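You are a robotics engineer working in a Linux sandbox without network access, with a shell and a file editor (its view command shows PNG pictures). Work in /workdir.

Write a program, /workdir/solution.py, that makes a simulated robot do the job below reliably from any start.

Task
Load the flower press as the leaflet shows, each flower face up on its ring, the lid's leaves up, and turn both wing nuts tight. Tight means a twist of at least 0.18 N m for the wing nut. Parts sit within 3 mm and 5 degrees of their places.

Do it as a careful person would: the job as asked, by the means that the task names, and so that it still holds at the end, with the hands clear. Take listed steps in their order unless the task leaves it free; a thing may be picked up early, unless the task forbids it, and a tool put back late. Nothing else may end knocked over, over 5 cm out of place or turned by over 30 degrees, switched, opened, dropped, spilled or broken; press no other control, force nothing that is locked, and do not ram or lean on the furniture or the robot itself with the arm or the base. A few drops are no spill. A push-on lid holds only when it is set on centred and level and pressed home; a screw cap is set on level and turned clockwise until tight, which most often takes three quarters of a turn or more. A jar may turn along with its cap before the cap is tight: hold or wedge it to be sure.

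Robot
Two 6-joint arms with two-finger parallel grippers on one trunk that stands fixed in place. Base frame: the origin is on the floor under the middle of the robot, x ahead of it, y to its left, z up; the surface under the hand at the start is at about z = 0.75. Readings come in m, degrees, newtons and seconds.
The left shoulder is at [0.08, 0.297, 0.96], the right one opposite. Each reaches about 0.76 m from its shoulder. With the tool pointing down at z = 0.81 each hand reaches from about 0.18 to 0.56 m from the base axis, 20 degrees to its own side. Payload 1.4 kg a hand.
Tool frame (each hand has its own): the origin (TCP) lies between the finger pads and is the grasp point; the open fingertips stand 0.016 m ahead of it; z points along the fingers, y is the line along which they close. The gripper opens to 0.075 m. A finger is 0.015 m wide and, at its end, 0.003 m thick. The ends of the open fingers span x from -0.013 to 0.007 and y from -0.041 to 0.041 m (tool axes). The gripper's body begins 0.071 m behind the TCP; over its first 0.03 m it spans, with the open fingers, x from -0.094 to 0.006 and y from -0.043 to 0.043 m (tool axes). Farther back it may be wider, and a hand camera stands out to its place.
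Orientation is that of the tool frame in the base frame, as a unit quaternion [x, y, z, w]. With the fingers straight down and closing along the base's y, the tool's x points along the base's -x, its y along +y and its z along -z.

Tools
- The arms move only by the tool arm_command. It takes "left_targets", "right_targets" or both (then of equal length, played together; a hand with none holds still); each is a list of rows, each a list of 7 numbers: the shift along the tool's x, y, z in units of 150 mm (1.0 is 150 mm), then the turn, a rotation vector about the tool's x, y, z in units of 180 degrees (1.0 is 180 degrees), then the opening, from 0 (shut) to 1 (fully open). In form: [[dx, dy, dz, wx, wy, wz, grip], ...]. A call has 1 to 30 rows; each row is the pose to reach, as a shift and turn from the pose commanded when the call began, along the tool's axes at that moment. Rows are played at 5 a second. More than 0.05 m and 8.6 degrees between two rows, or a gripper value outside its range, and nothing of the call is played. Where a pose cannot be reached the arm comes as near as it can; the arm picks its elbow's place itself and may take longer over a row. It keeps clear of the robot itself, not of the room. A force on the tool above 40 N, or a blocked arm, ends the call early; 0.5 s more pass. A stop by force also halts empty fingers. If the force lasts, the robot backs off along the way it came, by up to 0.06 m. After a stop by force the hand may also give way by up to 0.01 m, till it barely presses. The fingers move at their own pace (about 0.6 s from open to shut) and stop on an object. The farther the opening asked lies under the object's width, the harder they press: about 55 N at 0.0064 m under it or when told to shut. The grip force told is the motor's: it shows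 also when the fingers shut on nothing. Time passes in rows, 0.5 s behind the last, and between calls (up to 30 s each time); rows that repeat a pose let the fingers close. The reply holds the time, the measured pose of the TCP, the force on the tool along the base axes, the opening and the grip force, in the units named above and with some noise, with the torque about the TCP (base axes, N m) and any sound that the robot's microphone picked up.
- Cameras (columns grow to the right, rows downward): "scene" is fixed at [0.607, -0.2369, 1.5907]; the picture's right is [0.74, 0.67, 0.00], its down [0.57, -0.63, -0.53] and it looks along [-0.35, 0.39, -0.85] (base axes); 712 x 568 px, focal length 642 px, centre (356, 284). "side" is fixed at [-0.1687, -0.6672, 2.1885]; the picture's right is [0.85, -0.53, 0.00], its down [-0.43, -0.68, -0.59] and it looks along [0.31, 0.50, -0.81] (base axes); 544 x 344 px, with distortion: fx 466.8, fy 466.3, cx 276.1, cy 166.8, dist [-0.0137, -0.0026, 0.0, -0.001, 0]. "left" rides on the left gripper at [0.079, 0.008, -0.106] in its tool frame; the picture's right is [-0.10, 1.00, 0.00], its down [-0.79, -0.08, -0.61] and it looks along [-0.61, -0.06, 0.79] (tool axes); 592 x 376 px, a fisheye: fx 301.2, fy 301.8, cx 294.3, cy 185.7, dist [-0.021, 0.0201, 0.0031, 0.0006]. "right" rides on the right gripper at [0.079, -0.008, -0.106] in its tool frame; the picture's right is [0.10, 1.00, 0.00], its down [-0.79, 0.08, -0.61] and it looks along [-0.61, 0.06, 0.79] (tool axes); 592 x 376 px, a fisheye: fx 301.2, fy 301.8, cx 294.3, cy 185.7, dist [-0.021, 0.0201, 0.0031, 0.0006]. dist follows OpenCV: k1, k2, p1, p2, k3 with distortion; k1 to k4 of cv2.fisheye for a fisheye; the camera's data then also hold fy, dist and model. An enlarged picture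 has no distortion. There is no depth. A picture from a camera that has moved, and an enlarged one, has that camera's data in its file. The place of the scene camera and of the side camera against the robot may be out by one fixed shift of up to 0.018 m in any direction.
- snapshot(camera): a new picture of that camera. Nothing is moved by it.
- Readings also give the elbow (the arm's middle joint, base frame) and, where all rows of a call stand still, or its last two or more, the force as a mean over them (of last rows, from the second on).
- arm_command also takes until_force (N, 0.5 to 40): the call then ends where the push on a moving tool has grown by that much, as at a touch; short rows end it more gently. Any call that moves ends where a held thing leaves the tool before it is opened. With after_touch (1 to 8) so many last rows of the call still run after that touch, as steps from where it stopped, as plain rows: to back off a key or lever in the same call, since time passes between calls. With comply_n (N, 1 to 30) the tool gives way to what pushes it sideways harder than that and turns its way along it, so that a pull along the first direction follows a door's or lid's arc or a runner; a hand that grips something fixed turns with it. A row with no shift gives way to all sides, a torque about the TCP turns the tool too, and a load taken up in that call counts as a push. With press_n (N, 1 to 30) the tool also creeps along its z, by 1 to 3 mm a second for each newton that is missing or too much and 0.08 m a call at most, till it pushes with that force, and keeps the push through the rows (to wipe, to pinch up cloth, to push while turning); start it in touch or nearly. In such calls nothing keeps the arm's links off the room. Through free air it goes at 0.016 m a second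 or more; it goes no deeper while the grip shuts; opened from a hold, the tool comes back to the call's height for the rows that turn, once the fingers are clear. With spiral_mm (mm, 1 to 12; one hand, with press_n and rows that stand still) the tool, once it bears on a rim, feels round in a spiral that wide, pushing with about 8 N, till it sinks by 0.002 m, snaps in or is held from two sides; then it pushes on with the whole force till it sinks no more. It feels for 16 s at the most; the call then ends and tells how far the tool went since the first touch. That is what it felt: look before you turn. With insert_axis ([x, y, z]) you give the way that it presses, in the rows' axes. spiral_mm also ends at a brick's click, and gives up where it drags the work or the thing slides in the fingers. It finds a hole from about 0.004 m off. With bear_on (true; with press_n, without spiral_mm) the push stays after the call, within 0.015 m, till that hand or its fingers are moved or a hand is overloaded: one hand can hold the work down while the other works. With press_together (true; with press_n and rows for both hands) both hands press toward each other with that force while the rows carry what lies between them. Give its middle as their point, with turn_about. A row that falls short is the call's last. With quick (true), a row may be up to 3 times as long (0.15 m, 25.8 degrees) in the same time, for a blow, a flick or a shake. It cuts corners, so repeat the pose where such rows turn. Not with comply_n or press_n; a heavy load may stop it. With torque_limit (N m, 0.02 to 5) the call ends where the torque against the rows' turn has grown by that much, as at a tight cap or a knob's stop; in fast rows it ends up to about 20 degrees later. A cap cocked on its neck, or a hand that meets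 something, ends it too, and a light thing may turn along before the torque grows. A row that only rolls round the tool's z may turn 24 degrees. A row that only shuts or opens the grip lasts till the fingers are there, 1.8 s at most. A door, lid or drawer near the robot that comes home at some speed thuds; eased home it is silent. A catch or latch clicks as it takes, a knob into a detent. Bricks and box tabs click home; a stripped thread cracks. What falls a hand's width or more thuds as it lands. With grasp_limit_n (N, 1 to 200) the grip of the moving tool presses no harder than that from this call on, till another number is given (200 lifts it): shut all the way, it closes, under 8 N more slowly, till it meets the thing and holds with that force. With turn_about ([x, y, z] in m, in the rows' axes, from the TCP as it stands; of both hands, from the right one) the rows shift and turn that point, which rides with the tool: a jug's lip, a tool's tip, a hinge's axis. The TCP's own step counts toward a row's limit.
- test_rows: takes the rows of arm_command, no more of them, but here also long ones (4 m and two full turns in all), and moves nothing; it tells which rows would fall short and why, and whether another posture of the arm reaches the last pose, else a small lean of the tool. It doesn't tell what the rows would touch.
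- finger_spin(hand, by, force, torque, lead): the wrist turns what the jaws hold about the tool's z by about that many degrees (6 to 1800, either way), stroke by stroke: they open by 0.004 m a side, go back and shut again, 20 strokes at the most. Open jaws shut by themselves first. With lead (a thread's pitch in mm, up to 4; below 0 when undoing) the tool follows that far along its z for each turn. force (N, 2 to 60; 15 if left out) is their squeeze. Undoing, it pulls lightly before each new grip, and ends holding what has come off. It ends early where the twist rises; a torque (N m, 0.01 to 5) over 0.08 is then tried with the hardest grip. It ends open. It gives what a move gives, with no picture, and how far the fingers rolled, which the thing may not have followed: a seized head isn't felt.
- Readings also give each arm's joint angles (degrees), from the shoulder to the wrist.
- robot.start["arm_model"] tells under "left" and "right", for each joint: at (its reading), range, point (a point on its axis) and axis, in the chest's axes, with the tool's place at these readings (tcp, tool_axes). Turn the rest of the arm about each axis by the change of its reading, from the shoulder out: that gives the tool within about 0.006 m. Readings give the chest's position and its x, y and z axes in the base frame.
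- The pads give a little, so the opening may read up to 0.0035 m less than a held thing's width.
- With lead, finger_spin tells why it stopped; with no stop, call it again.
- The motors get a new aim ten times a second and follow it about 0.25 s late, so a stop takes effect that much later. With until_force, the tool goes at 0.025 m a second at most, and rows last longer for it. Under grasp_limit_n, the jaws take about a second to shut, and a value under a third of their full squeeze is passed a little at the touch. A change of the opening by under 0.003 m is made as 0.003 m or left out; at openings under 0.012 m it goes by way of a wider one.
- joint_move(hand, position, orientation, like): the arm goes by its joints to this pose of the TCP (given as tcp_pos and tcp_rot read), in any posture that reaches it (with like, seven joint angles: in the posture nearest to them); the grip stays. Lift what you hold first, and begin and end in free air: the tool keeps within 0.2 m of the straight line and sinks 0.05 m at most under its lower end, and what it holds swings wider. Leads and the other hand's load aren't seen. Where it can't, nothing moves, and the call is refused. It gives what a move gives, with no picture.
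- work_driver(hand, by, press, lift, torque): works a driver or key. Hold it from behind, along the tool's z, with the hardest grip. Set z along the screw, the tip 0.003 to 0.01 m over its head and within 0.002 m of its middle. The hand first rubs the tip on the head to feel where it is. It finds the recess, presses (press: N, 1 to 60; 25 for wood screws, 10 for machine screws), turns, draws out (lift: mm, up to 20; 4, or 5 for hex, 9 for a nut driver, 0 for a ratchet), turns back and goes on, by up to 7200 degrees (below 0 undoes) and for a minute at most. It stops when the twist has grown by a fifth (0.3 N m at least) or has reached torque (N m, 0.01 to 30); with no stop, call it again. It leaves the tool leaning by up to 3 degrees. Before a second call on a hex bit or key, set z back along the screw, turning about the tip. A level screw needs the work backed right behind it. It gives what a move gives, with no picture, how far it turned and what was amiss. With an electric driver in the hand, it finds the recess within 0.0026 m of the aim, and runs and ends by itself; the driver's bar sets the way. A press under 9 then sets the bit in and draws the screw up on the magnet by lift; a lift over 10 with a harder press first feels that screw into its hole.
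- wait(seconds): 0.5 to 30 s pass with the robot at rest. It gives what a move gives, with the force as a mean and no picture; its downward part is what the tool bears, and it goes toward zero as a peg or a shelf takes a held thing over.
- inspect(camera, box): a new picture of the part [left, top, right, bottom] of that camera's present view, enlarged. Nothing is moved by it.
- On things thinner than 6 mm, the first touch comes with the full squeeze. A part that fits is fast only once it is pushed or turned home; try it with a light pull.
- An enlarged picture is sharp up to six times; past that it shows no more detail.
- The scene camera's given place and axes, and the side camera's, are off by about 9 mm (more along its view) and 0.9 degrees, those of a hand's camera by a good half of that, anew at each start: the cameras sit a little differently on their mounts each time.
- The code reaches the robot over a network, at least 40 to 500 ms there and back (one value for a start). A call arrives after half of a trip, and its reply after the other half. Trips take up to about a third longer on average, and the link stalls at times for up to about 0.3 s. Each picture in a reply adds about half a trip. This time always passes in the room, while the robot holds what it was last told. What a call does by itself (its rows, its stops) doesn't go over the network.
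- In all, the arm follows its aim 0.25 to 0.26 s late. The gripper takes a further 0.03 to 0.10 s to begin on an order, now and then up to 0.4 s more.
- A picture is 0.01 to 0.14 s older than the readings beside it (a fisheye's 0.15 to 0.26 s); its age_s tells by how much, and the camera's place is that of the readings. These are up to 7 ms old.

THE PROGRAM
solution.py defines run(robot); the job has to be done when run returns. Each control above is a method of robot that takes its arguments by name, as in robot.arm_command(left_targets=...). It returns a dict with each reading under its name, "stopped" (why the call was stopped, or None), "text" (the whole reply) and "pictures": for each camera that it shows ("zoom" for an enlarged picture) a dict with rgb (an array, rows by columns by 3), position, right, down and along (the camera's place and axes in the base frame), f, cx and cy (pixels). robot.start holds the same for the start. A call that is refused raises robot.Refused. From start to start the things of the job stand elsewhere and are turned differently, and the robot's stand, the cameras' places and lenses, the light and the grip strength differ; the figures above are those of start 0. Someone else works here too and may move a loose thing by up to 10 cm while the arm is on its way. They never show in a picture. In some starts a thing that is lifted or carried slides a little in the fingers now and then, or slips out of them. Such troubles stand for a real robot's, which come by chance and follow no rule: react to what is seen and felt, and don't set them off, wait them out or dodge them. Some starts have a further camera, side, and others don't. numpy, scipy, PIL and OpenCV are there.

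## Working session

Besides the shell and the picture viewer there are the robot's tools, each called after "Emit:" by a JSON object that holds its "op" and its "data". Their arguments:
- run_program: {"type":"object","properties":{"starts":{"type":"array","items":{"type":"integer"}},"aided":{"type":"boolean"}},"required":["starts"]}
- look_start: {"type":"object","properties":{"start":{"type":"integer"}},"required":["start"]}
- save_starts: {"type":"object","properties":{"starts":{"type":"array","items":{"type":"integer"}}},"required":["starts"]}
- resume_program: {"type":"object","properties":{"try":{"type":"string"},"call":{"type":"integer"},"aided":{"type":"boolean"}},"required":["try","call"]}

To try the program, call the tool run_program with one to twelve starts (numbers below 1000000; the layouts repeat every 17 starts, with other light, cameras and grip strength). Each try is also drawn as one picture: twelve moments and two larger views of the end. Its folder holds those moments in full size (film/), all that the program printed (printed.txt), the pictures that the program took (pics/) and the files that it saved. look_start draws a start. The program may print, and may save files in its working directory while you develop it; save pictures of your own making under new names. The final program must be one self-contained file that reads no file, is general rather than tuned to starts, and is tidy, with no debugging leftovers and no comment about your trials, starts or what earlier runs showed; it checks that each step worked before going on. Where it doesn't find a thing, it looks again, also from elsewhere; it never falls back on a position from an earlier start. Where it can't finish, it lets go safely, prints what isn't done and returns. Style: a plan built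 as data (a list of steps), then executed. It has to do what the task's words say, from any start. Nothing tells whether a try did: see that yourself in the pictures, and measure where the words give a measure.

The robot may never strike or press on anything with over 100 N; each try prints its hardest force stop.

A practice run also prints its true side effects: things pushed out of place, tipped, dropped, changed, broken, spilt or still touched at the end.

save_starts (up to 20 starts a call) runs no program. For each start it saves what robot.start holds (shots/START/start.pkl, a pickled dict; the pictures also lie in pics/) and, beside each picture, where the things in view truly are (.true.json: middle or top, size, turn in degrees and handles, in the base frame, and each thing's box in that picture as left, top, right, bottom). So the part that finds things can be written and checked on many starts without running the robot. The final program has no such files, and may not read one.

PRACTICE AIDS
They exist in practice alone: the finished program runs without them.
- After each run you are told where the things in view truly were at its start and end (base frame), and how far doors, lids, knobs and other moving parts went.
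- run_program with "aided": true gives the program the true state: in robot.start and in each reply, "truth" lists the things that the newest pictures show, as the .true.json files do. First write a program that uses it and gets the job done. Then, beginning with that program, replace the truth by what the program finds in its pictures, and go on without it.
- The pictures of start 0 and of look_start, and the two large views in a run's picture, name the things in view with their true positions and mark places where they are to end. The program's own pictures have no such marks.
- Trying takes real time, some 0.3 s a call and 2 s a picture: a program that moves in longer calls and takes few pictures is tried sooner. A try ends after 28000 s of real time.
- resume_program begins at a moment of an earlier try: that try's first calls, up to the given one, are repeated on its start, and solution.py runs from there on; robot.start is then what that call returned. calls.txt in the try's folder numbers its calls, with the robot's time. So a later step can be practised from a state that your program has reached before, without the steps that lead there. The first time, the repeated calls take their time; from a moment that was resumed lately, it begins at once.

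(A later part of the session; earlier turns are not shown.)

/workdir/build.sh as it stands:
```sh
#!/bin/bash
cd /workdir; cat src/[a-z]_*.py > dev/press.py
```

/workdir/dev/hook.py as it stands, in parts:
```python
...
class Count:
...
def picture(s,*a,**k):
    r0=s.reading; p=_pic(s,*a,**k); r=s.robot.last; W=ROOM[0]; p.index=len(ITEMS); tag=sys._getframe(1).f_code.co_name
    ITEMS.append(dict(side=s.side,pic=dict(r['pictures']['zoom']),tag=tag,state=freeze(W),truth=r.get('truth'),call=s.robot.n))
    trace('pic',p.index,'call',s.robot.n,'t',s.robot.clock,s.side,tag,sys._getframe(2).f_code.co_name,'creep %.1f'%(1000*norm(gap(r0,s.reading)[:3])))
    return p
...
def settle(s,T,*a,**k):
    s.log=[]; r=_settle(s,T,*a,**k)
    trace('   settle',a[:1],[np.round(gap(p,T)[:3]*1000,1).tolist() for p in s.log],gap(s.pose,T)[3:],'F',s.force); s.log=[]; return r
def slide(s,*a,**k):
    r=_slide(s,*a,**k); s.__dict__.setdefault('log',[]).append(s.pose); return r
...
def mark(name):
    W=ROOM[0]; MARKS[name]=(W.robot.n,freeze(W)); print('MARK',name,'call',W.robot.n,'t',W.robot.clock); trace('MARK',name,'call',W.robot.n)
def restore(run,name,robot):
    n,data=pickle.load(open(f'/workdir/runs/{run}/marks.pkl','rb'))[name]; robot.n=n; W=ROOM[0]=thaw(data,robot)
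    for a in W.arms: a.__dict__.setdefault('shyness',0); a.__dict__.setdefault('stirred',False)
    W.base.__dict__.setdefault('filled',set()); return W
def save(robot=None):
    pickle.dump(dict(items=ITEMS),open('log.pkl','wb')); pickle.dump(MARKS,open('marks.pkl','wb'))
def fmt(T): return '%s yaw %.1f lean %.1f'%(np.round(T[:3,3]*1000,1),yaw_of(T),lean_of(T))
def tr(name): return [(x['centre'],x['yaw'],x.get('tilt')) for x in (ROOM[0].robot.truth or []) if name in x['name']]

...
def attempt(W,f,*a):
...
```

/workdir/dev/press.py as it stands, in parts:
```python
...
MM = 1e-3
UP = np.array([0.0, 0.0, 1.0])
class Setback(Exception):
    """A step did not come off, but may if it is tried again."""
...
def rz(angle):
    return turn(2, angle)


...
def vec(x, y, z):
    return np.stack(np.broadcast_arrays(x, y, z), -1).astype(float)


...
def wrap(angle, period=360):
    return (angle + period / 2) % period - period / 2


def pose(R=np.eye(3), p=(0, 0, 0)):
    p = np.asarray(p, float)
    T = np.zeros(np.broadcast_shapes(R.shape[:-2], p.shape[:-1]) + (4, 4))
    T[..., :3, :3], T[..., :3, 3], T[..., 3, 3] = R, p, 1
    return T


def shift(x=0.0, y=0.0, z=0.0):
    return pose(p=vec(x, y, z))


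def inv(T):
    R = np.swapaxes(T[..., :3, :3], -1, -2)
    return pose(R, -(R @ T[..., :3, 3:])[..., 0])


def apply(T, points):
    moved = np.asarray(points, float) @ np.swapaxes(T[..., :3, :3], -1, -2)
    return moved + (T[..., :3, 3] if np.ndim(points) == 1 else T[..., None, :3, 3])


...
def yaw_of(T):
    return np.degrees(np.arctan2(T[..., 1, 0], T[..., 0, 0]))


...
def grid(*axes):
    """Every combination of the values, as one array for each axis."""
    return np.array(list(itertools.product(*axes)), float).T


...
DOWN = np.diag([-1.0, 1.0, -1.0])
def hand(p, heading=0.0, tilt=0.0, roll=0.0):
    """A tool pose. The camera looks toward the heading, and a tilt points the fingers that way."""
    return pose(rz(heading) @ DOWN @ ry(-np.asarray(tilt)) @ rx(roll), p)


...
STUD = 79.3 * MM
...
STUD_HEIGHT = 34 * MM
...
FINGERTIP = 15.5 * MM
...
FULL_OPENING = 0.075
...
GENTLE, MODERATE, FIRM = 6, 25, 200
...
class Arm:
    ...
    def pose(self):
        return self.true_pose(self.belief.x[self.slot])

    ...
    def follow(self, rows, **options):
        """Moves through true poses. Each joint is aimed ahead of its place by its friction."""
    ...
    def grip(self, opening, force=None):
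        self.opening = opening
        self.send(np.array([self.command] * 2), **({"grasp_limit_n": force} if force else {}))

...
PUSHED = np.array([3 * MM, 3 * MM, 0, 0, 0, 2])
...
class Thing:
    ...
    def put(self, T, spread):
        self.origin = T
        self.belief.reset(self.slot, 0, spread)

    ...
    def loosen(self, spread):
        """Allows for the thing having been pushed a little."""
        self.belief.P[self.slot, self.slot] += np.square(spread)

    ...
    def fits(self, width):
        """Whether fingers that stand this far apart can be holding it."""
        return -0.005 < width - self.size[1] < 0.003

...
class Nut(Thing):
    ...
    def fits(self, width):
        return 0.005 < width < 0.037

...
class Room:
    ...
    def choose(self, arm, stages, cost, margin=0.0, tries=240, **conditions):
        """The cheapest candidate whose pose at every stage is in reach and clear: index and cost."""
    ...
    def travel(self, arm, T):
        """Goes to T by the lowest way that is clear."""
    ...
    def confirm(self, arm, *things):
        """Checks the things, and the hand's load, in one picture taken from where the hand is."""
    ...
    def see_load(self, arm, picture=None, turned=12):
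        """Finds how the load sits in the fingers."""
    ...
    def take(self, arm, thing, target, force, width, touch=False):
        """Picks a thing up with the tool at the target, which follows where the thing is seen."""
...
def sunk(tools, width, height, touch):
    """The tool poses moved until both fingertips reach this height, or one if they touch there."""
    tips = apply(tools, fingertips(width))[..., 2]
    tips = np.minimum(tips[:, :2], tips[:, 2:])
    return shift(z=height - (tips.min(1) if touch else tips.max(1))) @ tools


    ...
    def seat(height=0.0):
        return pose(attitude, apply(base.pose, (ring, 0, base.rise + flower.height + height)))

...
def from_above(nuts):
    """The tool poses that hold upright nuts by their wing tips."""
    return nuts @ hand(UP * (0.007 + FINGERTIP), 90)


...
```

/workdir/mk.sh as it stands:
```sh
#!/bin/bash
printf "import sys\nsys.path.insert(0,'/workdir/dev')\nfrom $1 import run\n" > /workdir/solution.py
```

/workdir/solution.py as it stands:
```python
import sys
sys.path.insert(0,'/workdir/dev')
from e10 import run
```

```bash
cd /workdir/dev; cat > ../src/k_turn.py <<'E'


# ------------------------------------------------------------------------- turning the nuts tight

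PITCH = 1 * MM
NUT_OPENING = 0.05


def stud_of(room, arm):
    """Where along the base the stud on this arm's side stands."""
    return STUD * arm.sign * np.sign(room.base.pose[1, 0])


def steady_press(room, arm):
    """Grips the press by this arm's end, leaning away from the other stud."""
    base, end = room.base, np.sign(stud_of(room, arm))
    tilts, rolls, places = grid(range(20, 51, 5), (-5, 0, 5), (0.07, 0.078, 0.086))
    tools = base.pose @ hand(vec(end * places, 0, 0), 90 + 90 * end, tilts, rolls)
    tools = sunk(tools @ shift(z=-FINGERTIP), base.size[1], base.pose[2, 3] - 0.006, False)
    backed = tools @ shift(z=-0.05)
    best, _ = room.choose(arm, [tools, backed], abs(tilts - 40) / 10 + abs(rolls) / 3 + abs(places - 0.078) / 0.01,
                          without=[base, *room.arms], opening=0.07)
    if best is None:
        raise Setback(f"the {arm.side} hand cannot hold the press")
    target = inv(base.pose) @ tools[best]
    arm.opening = FULL_OPENING
    room.travel(arm, backed[best])
    room.confirm(arm, base)
    arm.slide(base.pose @ target)
    arm.settle(base.pose @ target)
    arm.grip(0, MODERATE)
    base.loosen(PUSHED)
    if not base.fits(arm.width):
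        raise Setback("the fingers have missed the press")


def let_go(arm):
    arm.grip(FULL_OPENING)
    arm.slide(arm.pose @ shift(z=-0.05))
E
../build.sh; cat > e11.py <<'E'
from hook import *
def st(W,a,msg):
    print(msg,'call',W.robot.n,'t %.0f'%W.robot.clock,'tool',(apply(inv(W.base.pose),a.pose[:3,3])*1000).round(1),'yaw %.0f'%yaw_of(a.pose),'F',a.force,'T',a.torque,'w %.1f'%(a.width*1000))
def run(robot):
    robot=Count(robot); W=restore('017_start5','lid',robot)
    try:
        nuts=sorted(W.nuts,key=lambda n:-n.pose[1,3]); a,h=W.left,W.right; nut=nuts[0]
        attempt(W,stand_nut,nuts[1],W.right); print(fmt(nuts[1].pose),tr('nut'))
        tool=attempt(W,stand_nut,nut,a); print(fmt(nut.pose),tr('nut')); mark('stood')
        W.take(a,nut,tool,MODERATE,.034); W.see_load(a)
        x=stud_of(W,a)
        seats=W.base.pose@pose(rz(np.arange(0,360,5)),(x,0,STUD_HEIGHT))
        stages=[seats@pose(rz(-t))@inv(a.hold) for t in (0,45,90,135,180)]
        best,_=W.choose(a,stages,np.zeros(len(seats)),without=[W.base,*W.arms]); seat=inv(W.base.pose)@seats[best]
        W.travel(a,shift(z=.025)@seats[best]@inv(a.hold))
        steady_press(W,h); st(W,h,'holder')
        W.confirm(a,W.base); W.see_load(a)
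        a.settle(shift(z=.003)@W.base.pose@seat@inv(a.hold),.6*MM); st(W,a,'over'); mark('over')
        for dz in (0,-.002,-.004,-.006):
            a.slide(shift(z=dz)@W.base.pose@seat@inv(a.hold),.003); st(W,a,'down %.0f'%(dz*1000)); print((apply(inv(W.base.pose)@a.pose@a.hold,[0,0,0])*1000).round(1))
        W.see_load(a); print(tr('nut'),tr('base'),tr('lid'))
        for t in range(0,180,45):
            r=a.follow(shift(z=-.006)@W.base.pose@seat@pose(rz(-t-np.arange(1,7)*7.5))@inv(a.hold)); st(W,a,'turn %d %s'%(t+45,r))
        W.see_load(a); print(tr('nut'),tr('base'),tr('lid')); mark('turned')
    finally: save()
E
cd ..; ./mk.sh e11
```

```text
(no output)
```

Emit:
{"op": "resume_program", "data": {"try": "017_start5", "call": 170, "aided": true}}

```text
start 5: the program ran to its end; ended at 550 s after 86 calls; force stops 0; side effects: press base is still touched; press lid is still touched; press nut is still touched; picture: runs/019_start5/film.png
truly, at the start (base frame, m): press base middle [0.547, 0.033, 0.784], turned -22.0 degrees; white blotting pad middle [0.359, 0.366, 0.777], turned -88.0 degrees; green blotting pad middle [0.454, 0.369, 0.777], turned -88.0 degrees; press lid middle [0.549, 0.372, 0.781], turned -88.0 degrees; pink cosmos middle [0.559, -0.133, 0.781], turned -88.0 degrees; yellow daisy middle [0.409, -0.137, 0.781], turned -88.0 degrees; purple aster middle [0.484, -0.135, 0.781], turned -88.0 degrees; wing nut middle [0.479, 0.231, 0.764], turned 78.0 degrees; wing nut middle [0.332, 0.161, 0.764], turned 60.0 degrees; blue project board middle [0.456, 0.134, 0.754], turned -88.0 degrees; slatted rest middle [0.454, 0.369, 0.767], turned -88.0 degrees; drying stand middle [0.484, -0.135, 0.769], turned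 -88.0 degrees
truly, at the end (base frame, m): press base middle [0.343, 0.001, 0.784], turned -101.0 degrees; white blotting pad middle [0.343, 0.001, 0.777], turned -101.0 degrees; green blotting pad middle [0.343, 0.001, 0.786], turned -101.0 degrees; press lid middle [0.343, 0.002, 0.795], turned -101.0 degrees; pink cosmos middle [0.353, 0.043, 0.782], turned -88.0 degrees; yellow daisy middle [0.344, 0.0, 0.782], turned -88.0 degrees; purple aster middle [0.336, -0.042, 0.782], turned -89.0 degrees; wing nut middle [0.358, 0.079, 0.816], turned -39.0 degrees; wing nut middle [0.453, -0.031, 0.769], turned 176.0 degrees; blue project board middle [0.456, 0.134, 0.754], turned -88.0 degrees; drying stand middle [0.484, -0.135, 0.769], turned -88.0 degrees; slatted rest middle [0.454, 0.369, 0.767], turned -88.0 degrees; flower press leaflet middle [0.765, 0.05, 0.883], turned -90.0 degrees
[453.7 -25.9 759. ] yaw 176.9 lean 0.2 [([0.479, 0.231, 0.764], 78.0, 112), ([0.453, -0.031, 0.769], 176.0, 0)]
[458.9 222.3 759. ] yaw 65.0 lean 0.1 [([0.46, 0.218, 0.769], 64.0, 0), ([0.453, -0.031, 0.769], 176.0, 0)]
MARK stood call 229 t 492.9
holder call 241 t 526 tool [88.6  0.6  7.7] yaw -100 F [ 0.  -1.  -0.6] T [ 0.05  0.01 -0.01] w 55.8
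over call 246 t 533 tool [-80.   -0.6  58.1] yaw -130 F [-0.7  0.3 -0.7] T [-0.01 -0.02  0.04] w 33.0
MARK over call 246 t 533.4
down 0 call 247 t 535 tool [-79.4   0.4  55.9] yaw -130 F [-0.9 -0.2  0.9] T [ 0.   -0.03  0.01] w 33.0
[-78.8   0.4  34.6]
down -2 call 248 t 537 tool [-81.    1.   53.4] yaw -130 F [ 0.  -0.4  1.1] T [ 0.02 -0.02  0.03] w 33.0
[-80.4   0.8  32. ]
down -4 call 249 t 538 tool [-80.5   0.9  52.2] yaw -130 F [-0.4 -0.1  3.5] T [-0.05 -0.06 -0.02] w 33.0
[-79.9   0.8  30.8]
down -6 call 250 t 540 tool [-79.6   0.5  52.6] yaw -130 F [0.9 0.5 4.4] T [ 0.06  0.07 -0.01] w 33.0
[-79.    0.4  31.2]
[([0.357, 0.079, 0.817], 139.0, 0), ([0.453, -0.031, 0.769], 176.0, 0)] [([0.343, 0.001, 0.784], -101.0, 0)] [([0.342, 0.002, 0.795], -100.0, 0)]
turn 45 None call 252 t 543 tool [-79.    0.7  51.8] yaw -174 F [-2.3  1.6  0.8] T [-0.04 -0.12  0.06] w 33.0
turn 90 None call 253 t 545 tool [-78.    0.7  51.7] yaw 141 F [ 0.5 -0.3  0.5] T [ 0.02 -0.08  0.06] w 33.0
turn 135 None call 254 t 547 tool [-78.    0.6  51.5] yaw 96 F [-0.7 -0.5  0.5] T [ 0.07 -0.15  0.08] w 33.0
turn 180 None call 255 t 549 tool [-77.9  -0.3  51.4] yaw 51 F [-0.2  0.1  1.1] T [-0.09 -0.11  0.03] w 33.0
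[([0.358, 0.079, 0.816], -39.0, 0), ([0.453, -0.031, 0.769], 176.0, 0)] [([0.343, 0.001, 0.784], -101.0, 0)] [([0.343, 0.002, 0.795], -101.0, 0)]
MARK turned call 256 t 548.9
```

```bash
cd /workdir; cut -c1-200 runs/019_start5/trace.txt | grep -v surprise | head -70
```

```text
pic 0 call 173 t 320.9 right confirm take creep 0.9
   nut score 0.77 match 0.92 seen 1.00 [ 2.76  0.59 -0.21 -0.41  0.15  0.32]
   settle (0.0015,) [[-0.4, 0.1, 1.9]] [-0.07 -0.15  0.02] F [-0.6 -0.2 -0.6]
pic 1 call 178 t 329.9 right see_load sl creep 0.9
   nut score 0.63 match 0.81 seen 0.79 [-1.12  0.04  4.9  -5.18 11.66  1.44]
   load first wing nut w 13.3 [-1.12  0.04  4.9  -5.18 11.66  1.44]
   settle (0.003,) [[0.5, 0.6, 1.0]] [ 0.02 -0.01 -0.34] F [-2.4 -1.1  0.4]
pic 2 call 185 t 352.6 right spot_nut follow_leads creep 0.7
   nut score 0.72 match 0.72 seen 1.00 
pic 3 call 187 t 364.7 right confirm take creep 0.8
   nut score 0.66 match 0.80 seen 1.00 [-1.06 -1.91 -1.49 -0.27  0.18  2.59]
   settle (0.0015,) [[1.5, 0.3, 0.6]] [ 0.14 -0.08 -0.1 ] F [ 0.6 -0.1 -0.3]
pic 4 call 192 t 373.6 right see_load sl creep 0.8
   nut score 0.60 match 0.84 seen 0.90 [ 0.01  2.22  1.58 10.5   0.56 -8.98]
   load first wing nut w 33.3 [ 0.01  2.22  1.58 10.5   0.56 -8.98]
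   settle (0.003,) [[2.6, -0.5, 3.3], [-0.7, 0.1, 0.1]] [-0.15  0.08 -0.31] F [-1.  -0.8 -0.1]
pic 5 call 200 t 399.7 right spot_nut follow_leads creep 1.1
   nut score 0.61 match 0.73 seen 1.00 
pic 6 call 203 t 416.6 left confirm take creep 0.7
   nut score 0.76 match 0.94 seen 1.00 [-1.91  0.14 -0.91  0.2  -0.24 -0.42]
   settle (0.0015,) [[0.0, 0.3, -0.1]] [ 0.09 -0.   -0.04] F [-0.6 -0.4 -0.4]
pic 7 call 208 t 425.7 left see_load sl creep 0.8
   nut score 0.63 match 0.88 seen 0.88 [ 0.43 -0.26 -0.54 -2.79 -1.24  1.43]
   load second wing nut w 33.2 [ 0.43 -0.26 -0.54 -2.79 -1.24  1.43]
   settle (0.003,) [[0.0, 1.3, -0.9]] [-0.05  0.25  0.19] F [ 1.  -0.2  1. ]
pic 8 call 215 t 448.2 left spot_nut follow_leads creep 0.5
   nut score 0.73 match 0.81 seen 1.00 
pic 9 call 217 t 460.1 left confirm take creep 0.4
   nut score 0.71 match 0.91 seen 1.00 [-0.16 -0.45 -0.85 -0.09  0.16  0.15]
   settle (0.0015,) [[-1.0, -0.2, -0.0]] [ 0.15  0.19 -0.25] F [-0.3  0.5  0.6]
pic 10 call 222 t 469.0 left see_load sl creep 0.8
   nut score 0.65 match 0.92 seen 0.89 [ 0.2  -0.29  0.08  0.29  0.97  1.16]
   load second wing nut w 33.0 [ 0.2  -0.29  0.08  0.29  0.97  1.16]
   settle (0.003,) [[1.6, -0.0, 0.6]] [-0.1  -0.49 -0.15] F [-0.8  0.3 -0.1]
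pic 11 call 229 t 492.9 left spot_nut follow_leads creep 0.4
   nut score 0.60 match 0.79 seen 1.00 
MARK stood call 229
pic 12 call 231 t 502.7 left confirm take creep 0.5
   nut score 0.64 match 0.85 seen 1.00 [ 1.52 -1.11  0.28  0.22  0.84 -0.31]
   settle (0.0015,) [[0.1, 0.4, -0.7]] [ 0.24 -0.12 -0.18] F [-0.1  0.2  0.8]
   settle (0.002,) [[-0.7, -0.0, 0.9]] [-0.07  0.06  0.15] F [-1.2  0.   0. ]
pic 13 call 236 t 511.4 left see_load sl creep 0.7
   nut score 0.58 match 0.86 seen 0.82 [ 0.04  1.09 -0.79  0.35 -0.37 -0.02]
   load second wing nut w 33.0 [ 0.04  1.09 -0.79  0.35 -0.37 -0.02]
pic 14 call 239 t 520.3 right confirm steady_press creep 0.9
   fit base match 0.93 marked 0.99 seen 1.00 [-1.25 -2.24 -1.76  0.13 -0.47 -0.12]
   settle () [] [ 0.37 -0.03  0.17] F [-0.4 -0.2 -0.1]
pic 15 call 242 t 525.8 left confirm run creep 0.5
   fit base match 0.84 marked 1.00 seen 0.66 [ 1.99  1.2  -0.45 -0.21  0.03  0.28]
pic 16 call 243 t 525.8 left see_load sl creep 0.0
   nut score 0.66 match 0.91 seen 0.81 [ 0.09 -0.18 -0.1  -0.8  -0.69  0.21]
   load second wing nut w 33.0 [ 0.09 -0.18 -0.1  -0.8  -0.69  0.21]
   settle (0.0006,) [[-0.2, -0.9, 0.8], [1.2, 0.3, 0.8], [0.7, -0.2, 0.2]] [ 0.11 -0.27 -0.23] F [-0.7  0.3 -0.7]
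MARK over call 246
pic 17 call 251 t 539.7 left see_load sl creep 0.8
   nut score 0.61 match 0.93 seen 0.83 [-0.05  0.35  0.44  0.16  0.82 -0.91]
   load second wing nut w 33.0 [-0.05  0.35  0.44  0.16  0.82 -0.91]
pic 18 call 256 t 548.9 left see_load sl creep 0.6
   nut score 0.59 match 0.92 seen 0.82 [-0.04 -0.18  0.26  0.71 -0.27  1.43]
   load second wing nut w 33.0 [-0.04 -0.18  0.26  0.71 -0.27  1.43]
MARK turned call 256
```

```bash
cd /workdir; head -2 runs/019_start5/calls.txt; tail -2 runs/019_start5/calls.txt; cd dev; sed -i "s/'creep %.1f'%(1000\*norm(gap(r0,s.reading)\[:3\]))/'creep',untwist(inv(r0)@s.reading)*K/" hook.py; cat > e12.py <<'E'
from hook import *
from e11 import st
def run(robot):
    robot=Count(robot); W=restore('019_start5','turned',robot)
    try:
        a=W.left; nut=a.held; x=stud_of(W,a); base=W.base
        for k in range(9):
            hold=a.hold; a.held=None; now=a.pose@hold; a.grip(NUT_OPENING)
            z=(inv(base.pose)@now)[2,3]; yaw=yaw_of(inv(base.pose)@now)
            seat=lambda t,dz=0: base.pose@pose(rz(yaw+np.asarray(t)),vec(x,0,z+dz))
            nut.put(seat(0),[.001,.001,.001,1,1,6])
            a.follow(from_above(seat(np.r_[np.arange(15,181,15),180,180])),quick=True)
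            W.confirm(a,nut); N=inv(base.pose)@nut.pose; print(k,'nut',fmt(N),tr('nut')[0],tr('lid'),tr('base'))
            yaw=yaw_of(N); z=N[2,3]; a.settle(from_above(seat(180)),1.5*MM,1.5*MM); a.grip(0,FIRM); a.held=nut; a.hold=inv(a.pose)@seat(180); a.held_width=a.width
            st(W,a,'  shut')
            for t in range(0,180,60):
                r=a.follow(from_above(seat(180-t-np.arange(1,9)*7.5,-(t+30)/360*.0015)),torque_limit=.3); st(W,a,'  turn %d %s'%(t+60,r))
                if r: break
            mark('s%d'%k)
            if r: break
        print(robot.last['text']); W.see_load(a); print(tr('nut'),tr('base'),tr('lid'))
    finally: save()
E
cd ..; ./mk.sh e12
```

```text
1 1.2 s arm_command
2 3.6 s arm_command
255 548.9 s arm_command
256 549.6 s inspect
```

Emit:
{"op": "resume_program", "data": {"try": "019_start5", "call": 256, "aided": true}}

```text
start 5: the program crashed; ended at 552 s after 2 calls; force stops 0; side effects: press base is still touched; press lid is still touched; picture: runs/020_start5/film.png
truly, at the start (base frame, m): press base middle [0.547, 0.033, 0.784], turned -22.0 degrees; white blotting pad middle [0.359, 0.366, 0.777], turned -88.0 degrees; green blotting pad middle [0.454, 0.369, 0.777], turned -88.0 degrees; press lid middle [0.549, 0.372, 0.781], turned -88.0 degrees; pink cosmos middle [0.559, -0.133, 0.781], turned -88.0 degrees; yellow daisy middle [0.409, -0.137, 0.781], turned -88.0 degrees; purple aster middle [0.484, -0.135, 0.781], turned -88.0 degrees; wing nut middle [0.479, 0.231, 0.764], turned 78.0 degrees; wing nut middle [0.332, 0.161, 0.764], turned 60.0 degrees; blue project board middle [0.456, 0.134, 0.754], turned -88.0 degrees; slatted rest middle [0.454, 0.369, 0.767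], turned -88.0 degrees; drying stand middle [0.484, -0.135, 0.769], turned -88.0 degrees
truly, at the end (base frame, m): press base middle [0.343, 0.001, 0.784], turned -101.0 degrees; white blotting pad middle [0.343, 0.001, 0.777], turned -101.0 degrees; green blotting pad middle [0.343, 0.001, 0.786], turned -101.0 degrees; press lid middle [0.343, 0.002, 0.795], turned -101.0 degrees; wing nut middle [0.358, 0.079, 0.816], turned -39.0 degrees; wing nut middle [0.453, -0.031, 0.769], turned 176.0 degrees; blue project board middle [0.456, 0.134, 0.754], turned -88.0 degrees; drying stand middle [0.484, -0.135, 0.769], turned -88.0 degrees; slatted rest middle [0.454, 0.369, 0.767], turned -88.0 degrees; flower press leaflet middle [0.765, 0.05, 0.883], turned -90.0 degrees
Traceback (most recent call last):
  File "/workdir/dev/e12.py", line 12, in run
    a.follow(from_above(seat(np.r_[np.arange(15,181,15),180,180])),quick=True)
    ~~~~~~~~^^^^^^^^^^^^^^^^^^^^^^^^^^^^^^^^^^^^^^^^^^^^^^^^^^^^^^^^^^^^^^^^^^
  File "/workdir/dev/press.py", line 640, in follow
    return self.send(np.array(commands), **options)
           ~~~~~~~~~^^^^^^^^^^^^^^^^^^^^^^^^^^^^^^^
  File "/workdir/dev/press.py", line 613, in send
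    reply = self.robot.arm_command(**{self.side + "_targets": np.array(targets).tolist()},
  File "/workdir/dev/hook.py", line 12, in call
    s.n+=1; r=f(**kw); s.clock=r.get('clock',s.clock); s.last=r
              ~^^^^^^
Refused: row 1 steps farther than a row can; nothing moved
```

```bash
cd /workdir/dev; cat > e12.py <<'E'
from hook import *
from e11 import st
def run(robot):
    robot=Count(robot); W=restore('019_start5','turned',robot)
    try:
        a=W.left; nut=a.held; x=stud_of(W,a); base=W.base
        at=lambda h,z: base.pose@hand(vec(x,0,z+.007+FINGERTIP),h)
        for k in range(9):
            N=inv(base.pose)@a.pose@a.hold; z=N[2,3]; h=yaw_of(inv(base.pose)@a.pose@pose(DOWN)); a.held=None; a.grip(NUT_OPENING)
            nut.put(base.pose@pose(rz(yaw_of(N)),(x,0,z)),[.001,.001,.001,1,1,6])
            a.follow(at(h+np.r_[np.arange(15,181,15),180,180],z),quick=True)
            W.confirm(a,nut); N=inv(base.pose)@nut.pose; print(k,'nut',fmt(N),tr('nut')[0],tr('lid'),tr('base'))
            h=h+180+wrap(yaw_of(N)+90-h,180); z=N[2,3]; a.settle(at(h,z),1.5*MM,1.5*MM); a.grip(0,FIRM); a.held=nut; a.hold=inv(at(h,z))@nut.pose; a.held_width=a.width
            st(W,a,'  shut')
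            for t in range(0,180,60):
                r=a.follow(at(h-t-np.arange(1,9)*7.5,z-(t+30)/360*.0015),torque_limit=.3); st(W,a,'  turn %d %s'%(t+60,r))
                if r: break
            mark('s%d'%k)
            if r: break
        print(robot.last['text']); W.see_load(a); print(tr('nut'),tr('base'),tr('lid'))
    finally: save()
E
```

```text
(no output)
```

Emit:
{"op": "resume_program", "data": {"try": "019_start5", "call": 256, "aided": true}}

```text
start 5: the program ran to its end; ended at 716 s after 86 calls; force stops 0; side effects: press base is still touched; press lid is still touched; press nut is still touched; picture: runs/021_start5/film.png
truly, at the start (base frame, m): press base middle [0.547, 0.033, 0.784], turned -22.0 degrees; white blotting pad middle [0.359, 0.366, 0.777], turned -88.0 degrees; green blotting pad middle [0.454, 0.369, 0.777], turned -88.0 degrees; press lid middle [0.549, 0.372, 0.781], turned -88.0 degrees; pink cosmos middle [0.559, -0.133, 0.781], turned -88.0 degrees; yellow daisy middle [0.409, -0.137, 0.781], turned -88.0 degrees; purple aster middle [0.484, -0.135, 0.781], turned -88.0 degrees; wing nut middle [0.479, 0.231, 0.764], turned 78.0 degrees; wing nut middle [0.332, 0.161, 0.764], turned 60.0 degrees; blue project board middle [0.456, 0.134, 0.754], turned -88.0 degrees; slatted rest middle [0.454, 0.369, 0.767], turned -88.0 degrees; drying stand middle [0.484, -0.135, 0.769], turned -88.0 degrees
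truly, at the end (base frame, m): press base middle [0.344, 0.001, 0.784], turned -101.0 degrees; white blotting pad middle [0.344, 0.001, 0.778], turned -101.0 degrees; green blotting pad middle [0.344, 0.002, 0.787], turned -101.0 degrees; press lid middle [0.344, 0.002, 0.795], turned -101.0 degrees; wing nut middle [0.359, 0.079, 0.812], turned 145.0 degrees; wing nut middle [0.453, -0.031, 0.769], turned 176.0 degrees; blue project board middle [0.456, 0.134, 0.754], turned -88.0 degrees; drying stand middle [0.484, -0.135, 0.769], turned -88.0 degrees; slatted rest middle [0.454, 0.369, 0.767], turned -88.0 degrees; flower press leaflet middle [0.765, 0.05, 0.883], turned -90.0 degrees
t 676 tool [-79.7  -0.7  50. ] yaw 174 F [-1.2  1.   0.1] T [ 0.01 -0.02  0.02] w 32.6
  turn 120 None call 322 t 678 tool [-80.5   0.5  50.3] yaw 114 F [-0.1  0.2  0.4] T [-0.19 -0.06  0.07] w 32.6
  turn 180 None call 323 t 680 tool [-80.4   1.5  50. ] yaw 54 F [ 0.8  1.1 -0.4] T [-0.37 -0.28  0.03] w 32.6
MARK s6 call 323 t 680.5
7 nut [-80.3   2.2  28. ] yaw -115.2 lean 0.1 ([0.359, 0.079, 0.813], 144.0, 0) [([0.344, 0.002, 0.795], -101.0, 0)] [([0.344, 0.002, 0.784], -101.0, 0)]
  shut call 329 t 690 tool [-79.1   0.4  50. ] yaw -125 F [ 1.4 -0.7  0.3] T [ 0.07 -0.02 -0.06] w 32.6
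  turn 60 None call 330 t 693 tool [-79.6  -0.1  49.6] yaw 175 F [-3.2  3.2  0.7] T [-0.23 -0.19  0.06] w 32.6
  turn 120 None call 331 t 695 tool [-80.5   0.8  50.1] yaw 115 F [-1.3  2.1 -0.2] T [-0.17 -0.02  0.03] w 32.6
  turn 180 None call 332 t 698 tool [-80.    1.1  49.3] yaw 55 F [-0.1  1.   0.3] T [-0.21 -0.02  0.05] w 32.6
MARK s7 call 332 t 697.8
8 nut [-80.5   1.8  27.2] yaw 65.6 lean 0.1 ([0.358, 0.079, 0.812], -35.0, 0) [([0.343, 0.002, 0.795], -101.0, 0)] [([0.343, 0.001, 0.784], -101.0, 0)]
  shut call 338 t 708 tool [-77.9  -0.1  51.4] yaw -124 F [1.5 0.3 0. ] T [-0.1  -0.05  0.  ] w 32.6
  turn 60 None call 339 t 710 tool [-79.2   0.5  51.1] yaw 176 F [ 0.7 -0.6 -0.3] T [0.19 0.02 0.04] w 32.6
  turn 120 None call 340 t 713 tool [-80.3   0.2  50.5] yaw 116 F [-2.8  2.4 -0.5] T [ 0.03 -0.23  0.07] w 32.6
  turn 180 None call 341 t 715 tool [-79.7   1.8  50.7] yaw 56 F [ 1.2 -0.7  1.3] T [ 0.09 -0.05  0.04] w 32.6
MARK s8 call 341 t 715.3
clock: 715.3
left_tcp_pos: [0.3565, 0.0834, 0.8246]
left_tcp_rot: [0.874, 0.485, -0.024, -0.003]
left_contact_force: [1.2, -0.7, 1.3]
left_ft_torque: [0.09, -0.05, 0.04]
left_grip_width: 0.0326
left_gripper_force: 55.1
left_joint angles: [41.8, 31.0, 0.0, 101.1, 49.0, 87.5, -80.1]
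left_elbow: [0.1759, 0.196, 1.1861]
right_tcp_pos: [0.3234, -0.0789, 0.7871]
right_tcp_rot: [-0.574, 0.74, 0.228, 0.267]
right_contact_force: [0.7, 0.2, 0.3]
right_ft_torque: [0.0, -0.03, -0.04]
right_grip_width: 0.0558
right_gripper_force: 21.0
right_joint angles: [30.3, 18.8, 0.0, 139.2, -8.3, 60.7, -37.3]
right_elbow: [0.151, -0.2471, 1.2098]
left joints allow a turn about the tool's z of: [30.0, -210.0]
chest position: [0.0, -0.0, 0.9601]
chest axes: [[1.0, 0.0, 0.0], [0.0, 1.0, 0.0], [0.0, 0.0, 1.0]]
[([0.359, 0.079, 0.812], 145.0, 0), ([0.453, -0.031, 0.769], 176.0, 0)] [([0.344, 0.001, 0.784], -101.0, 0)] [([0.344, 0.002, 0.795], -101.0, 0)]
```

```bash
cd /workdir; grep " nut \[" runs/021_start5/printed.txt | cut -c1-100; grep -c . runs/021_start5/trace.txt;  grep -E "creep|settle|nut score" runs/021_start5/trace.txt | cut -c1-220 | head -30
```

```text
0 nut [-80.6   2.   31. ] yaw 61.3 lean 0.3 ([0.358, 0.079, 0.816], -39.0, 0) [([0.343, 0.002, 0.795
1 nut [-80.2   2.   31. ] yaw -118.2 lean 0.1 ([0.358, 0.079, 0.816], 141.0, 0) [([0.343, 0.002, 0.7
2 nut [-80.3   2.1  30.9] yaw 62.3 lean 0.1 ([0.358, 0.079, 0.815], -38.0, 0) [([0.343, 0.002, 0.795
3 nut [-80.2   2.2  30.6] yaw -117.6 lean 0.4 ([0.359, 0.079, 0.815], 142.0, 0) [([0.343, 0.002, 0.7
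4 nut [-80.2   2.1  30.6] yaw 63.3 lean 0.3 ([0.358, 0.079, 0.814], -37.0, 0) [([0.343, 0.002, 0.795
5 nut [-80.3   2.3  29.9] yaw -116.5 lean 0.3 ([0.359, 0.079, 0.814], 143.0, 0) [([0.344, 0.002, 0.7
6 nut [-80.6   2.   28.6] yaw 64.0 lean 0.2 ([0.359, 0.079, 0.813], -36.0, 0) [([0.343, 0.002, 0.795
7 nut [-80.3   2.2  28. ] yaw -115.2 lean 0.1 ([0.359, 0.079, 0.813], 144.0, 0) [([0.344, 0.002, 0.7
8 nut [-80.5   1.8  27.2] yaw 65.6 lean 0.1 ([0.358, 0.079, 0.812], -35.0, 0) [([0.343, 0.002, 0.795
48
pic 0 call 260 t 555.7 left confirm run creep [-0.59 -0.62  0.11  0.   -0.09 -0.  ]
   nut score 0.68 match 0.86 seen 1.00 [ 1.19  2.12  0.7  -0.01 -0.37 -0.2 ]
   settle (0.0015,) [[-0.8, 0.4, -0.2]] [0.31 0.29 0.17] F [ 0.6 -1.5 -0.1]
pic 1 call 269 t 573.6 left confirm run creep [-0.43 -0.39  0.24 -0.08  0.    0.04]
   nut score 0.69 match 0.86 seen 1.00 [-1.57 -2.15 -0.39 -0.07  0.21  0.55]
   settle (0.0015,) [[-0.1, -0.2, -1.4]] [0.07 0.28 0.23] F [1.5 0.3 0.4]
pic 2 call 278 t 591.5 left confirm run creep [-0.42 -0.91  0.12  0.01 -0.04 -0.03]
   nut score 0.68 match 0.87 seen 1.00 [ 1.74  2.47 -0.86 -0.13 -0.16  0.13]
   settle (0.0015,) [[-2.0, 0.2, -1.7], [0.1, 1.0, -1.3]] [ 0.2   0.35 -0.12] F [0.8 0.  1.5]
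pic 3 call 288 t 610.3 left confirm run creep [-0.52 -0.63  0.19 -0.12 -0.01  0.02]
   nut score 0.69 match 0.87 seen 1.00 [-1.91 -2.56 -1.78 -0.08  0.42 -0.04]
   settle (0.0015,) [[-0.0, -0.2, -1.6]] [-0.   -0.03 -0.  ] F [0.9 0.4 0.5]
pic 4 call 297 t 628.3 left confirm run creep [-0.44 -0.69  0.16  0.01 -0.04 -0.03]
   nut score 0.69 match 0.82 seen 1.00 [ 1.87  2.55 -2.28 -0.04 -0.23  0.12]
   settle (0.0015,) [[-1.4, 1.3, -2.4], [-1.0, -0.5, -0.7]] [ 0.32  0.13 -0.08] F [-0.5  0.2  0.6]
pic 5 call 307 t 647.9 left confirm run creep [-0.88 -0.55  0.13 -0.09 -0.03  0.08]
   nut score 0.67 match 0.86 seen 1.00 [-2.03 -2.89 -2.39  0.05  0.09  0.14]
   settle (0.0015,) [[-0.8, 0.6, -2.3], [1.5, -0.8, 1.5]] [-0.11 -0.49  0.15] F [-0.1  0.8  0.7]
pic 6 call 317 t 667.1 left confirm run creep [-0.29 -0.65  0.25 -0.06 -0.03  0.09]
   nut score 0.74 match 0.86 seen 1.00 [ 1.54  2.63  0.31 -0.21  0.05  0.42]
   settle (0.0015,) [[-0.9, -0.5, -1.1], [0.8, 0.5, 0.3]] [-0.11 -0.21  0.11] F [-0.2 -0.4  1.1]
pic 7 call 327 t 686.2 left confirm run creep [-0.17 -0.78  0.22 -0.04  0.01  0.11]
   nut score 0.72 match 0.91 seen 1.00 [-1.91 -2.43  0.46  0.01  0.03  0.71]
   settle (0.0015,) [[-0.1, -0.8, 0.4]] [-0.14 -0.11  0.01] F [ 1.4 -0.1 -1. ]
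pic 8 call 336 t 703.5 left confirm run creep [-0.31 -0.88  0.35 -0.03 -0.03  0.06]
   nut score 0.75 match 0.88 seen 1.00 [ 1.4   2.36  0.39 -0.06 -0.2   0.42]
   settle (0.0015,) [[0.3, 1.2, -1.3]] [ 0.07  0.27 -0.  ] F [-2.7  1.1 -0.5]
pic 9 call 342 t 715.3 left see_load sl creep [ 0.44  0.15  0.34 -0.    0.08 -0.05]
   nut score 0.58 match 0.84 seen 0.85 [-1.04 -0.64 -1.41  0.27 -0.17 -0.16]
```

```bash
cd /workdir/dev; cat > e13.py <<'E'
from hook import *
from e11 import st
def run(robot):
    robot=Count(robot); W=restore('021_start5','s8',robot)
    try:
        a=W.left; nut=a.held; base=W.base
        at=lambda h,dz=0: pose(rz(np.asarray(h)),c+UP*dz)@hand(UP*(.007+FINGERTIP))
        for k in range(3):
            N=a.pose@a.hold; c=N[:3,3]; h=yaw_of(a.pose@pose(DOWN)); a.held=None; a.grip(NUT_OPENING)
            nut.put(pose(rz(yaw_of(N)),c),[.002,.002,.001,1,1,6])
            a.follow(at(h+np.r_[np.arange(15,181,15),180,180]),quick=True)
            W.confirm(a,nut); N=nut.pose; c=N[:3,3]; print(k,'nut',fmt(inv(base.pose)@N),tr('nut')[0],tr('lid'),tr('base'))
            h=h+180+wrap(yaw_of(N)+90-h,180); a.settle(at(h),1.5*MM,1.5*MM); a.grip(0,FIRM); a.held=nut; a.hold=inv(at(h))@nut.pose; a.held_width=a.width
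            mark('t%d'%k)
            for t in range(0,180,15):
                r=a.follow(at(h-t-np.arange(1,4)*5)); print('%d %.0f T %s F %s w %.1f hold %s'%(t+15,wrap(yaw_of(a.pose@pose(DOWN))-(h-t-15)),a.torque,a.force,a.width*1000,robot.last['right_contact_force']), r or '')
                if a.torque[2]>.45: break
            if a.torque[2]>.45: break
        print(robot.last['text'][-300:]); W.see_load(a); print(tr('nut'),tr('base'),tr('lid'))
    finally: save()
E
cd ..; ./mk.sh e13
```

```text
(no output)
```

Emit:
{"op": "resume_program", "data": {"try": "021_start5", "call": 341, "aided": true}}

```text
start 5: the program ran to its end; ended at 802 s after 58 calls; force stops 0; side effects: press base is still touched; press lid is still touched; press nut is still touched; picture: runs/022_start5/film.png
truly, at the start (base frame, m): press base middle [0.547, 0.033, 0.784], turned -22.0 degrees; white blotting pad middle [0.359, 0.366, 0.777], turned -88.0 degrees; green blotting pad middle [0.454, 0.369, 0.777], turned -88.0 degrees; press lid middle [0.549, 0.372, 0.781], turned -88.0 degrees; pink cosmos middle [0.559, -0.133, 0.781], turned -88.0 degrees; yellow daisy middle [0.409, -0.137, 0.781], turned -88.0 degrees; purple aster middle [0.484, -0.135, 0.781], turned -88.0 degrees; wing nut middle [0.479, 0.231, 0.764], turned 78.0 degrees; wing nut middle [0.332, 0.161, 0.764], turned 60.0 degrees; blue project board middle [0.456, 0.134, 0.754], turned -88.0 degrees; slatted rest middle [0.454, 0.369, 0.767], turned -88.0 degrees; drying stand middle [0.484, -0.135, 0.769], turned -88.0 degrees
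truly, at the end (base frame, m): press base middle [0.346, 0.002, 0.784], turned -101.0 degrees; white blotting pad middle [0.347, 0.002, 0.777], turned -102.0 degrees; green blotting pad middle [0.347, 0.002, 0.787], turned -101.0 degrees; press lid middle [0.346, 0.002, 0.795], turned -101.0 degrees; wing nut middle [0.362, 0.08, 0.81], turned -34.0 degrees; wing nut middle [0.453, -0.031, 0.769], turned 176.0 degrees; blue project board middle [0.456, 0.134, 0.754], turned -88.0 degrees; drying stand middle [0.484, -0.135, 0.769], turned -88.0 degrees; slatted rest middle [0.454, 0.369, 0.767], turned -88.0 degrees; flower press leaflet middle [0.765, 0.05, 0.883], turned -90.0 degrees
 0.002, 0.784], -101.0, 0)]
MARK t1 call 367 t 756.0
15 0 T [-0.13  0.1   0.02] F [-1.4  0.4  0.5] w 32.6 hold [0.2, 0.4, -0.1] 
30 0 T [0.15 0.05 0.07] F [-1.8 -0.4  0.7] w 32.6 hold [0.2, 0.2, -0.1] 
45 -0 T [-0.04 -0.15  0.05] F [-2.5 -0.1  0.8] w 32.6 hold [0.5, 0.8, 1.0] 
60 -0 T [-0.21  0.06  0.04] F [0.3 0.5 1.1] w 32.6 hold [0.2, -0.8, -0.1] 
75 0 T [ 0.19 -0.03  0.05] F [-1.1 -1.1  1.4] w 32.6 hold [-0.5, 0.9, 0.0] 
90 0 T [ 0.14 -0.19  0.06] F [-3.3 -0.9  0.7] w 32.6 hold [1.3, 1.8, -1.0] 
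105 -0 T [ 0.   -0.12  0.06] F [-1.3  0.7 -0.1] w 32.6 hold [0.1, -0.2, 0.3] 
120 0 T [0.16 0.   0.06] F [ 2.  -0.8  0.8] w 32.6 hold [0.8, 0.0, 0.8] 
135 0 T [ 0.08 -0.21  0.04] F [-0.5 -1.3  0.4] w 32.6 hold [-0.2, 0.4, 0.2] 
150 0 T [ 0.03 -0.27  0.07] F [-2.7  1.   0.3] w 32.6 hold [0.1, 1.1, 0.5] 
165 0 T [0.2  0.   0.05] F [ 1.8 -2.  -0.7] w 32.6 hold [-0.8, 0.0, 0.5] 
180 0 T [-0.01 -0.08  0.05] F [ 0.4 -1.7 -0.6] w 32.6 hold [1.2, 0.7, -0.5] 
2 nut [-81.5   4.6  26.3] yaw -113.1 lean 0.0 ([0.361, 0.079, 0.811], 146.0, 0) [([0.345, 0.002, 0.795], -101.0, 0)] [([0.345, 0.002, 0.784], -101.0, 0)]
MARK t2 call 386 t 784.4
15 0 T [-0.25 -0.26  0.05] F [-2.   1.4  0.2] w 32.6 hold [0.9, -1.0, 1.1] 
30 0 T [-0.3  -0.15  0.04] F [-0.1  1.8  0.6] w 32.6 hold [0.4, -0.9, 1.0] 
45 0 T [0.11 0.13 0.05] F [ 1.6 -0.2  0.5] w 32.6 hold [-0.5, 0.5, 0.1] 
60 0 T [-0.21  0.12  0.04] F [-1.7  0.5  0.2] w 32.6 hold [-0.1, 0.1, 0.1] 
75 0 T [ 0.09 -0.17  0.03] F [-1.4  0.7  0.5] w 32.6 hold [0.7, -0.7, 0.7] 
90 0 T [-0.11 -0.1   0.07] F [-3.2  2.3  0.4] w 32.6 hold [-0.1, -0.4, -0.5] 
105 0 T [ 0.05 -0.23  0.06] F [-1.1  0.4 -0.5] w 32.6 hold [0.6, 0.4, -0.2] 
120 -0 T [0.13 0.08 0.11] F [ 1.6 -2.6  1.5] w 32.6 hold [0.9, 2.2, -1.2] 
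135 0 T [ 0.15 -0.33  0.05] F [-3.   0.6  1. ] w 32.6 hold [1.2, -0.1, 2.1] 
150 0 T [-0.02 -0.33  0.14] F [-2.7 -0.1  0.3] w 32.6 hold [1.2, 0.6, 1.0] 
165 -0 T [ 0.04 -0.13  0.11] F [ 0.9 -2.1  0.7] w 32.6 hold [-0.2, 0.9, 0.2] 
180 0 T [-0.24 -0.04  0.08] F [-0.5  2.2  0.6] w 32.6 hold [-0.3, -1.0, 2.0] 
idth: 0.0558
right_gripper_force: 20.6
right_joint angles: [30.3, 18.8, 0.0, 139.2, -8.7, 60.8, -37.0]
right_elbow: [0.151, -0.247, 1.21]
left joints allow a turn about the tool's z of: [30.0, -210.0]
chest position: [0.0, -0.0, 0.9601]
chest axes: [[1.0, 0.0, 0.0], [0.0, 1.0, 0.0], [0.0, 0.0, 1.0]]
[([0.362, 0.08, 0.81], -34.0, 0), ([0.453, -0.031, 0.769], 176.0, 0)] [([0.346, 0.002, 0.784], -101.0, 0)] [([0.346, 0.002, 0.795], -101.0, 0)]
```

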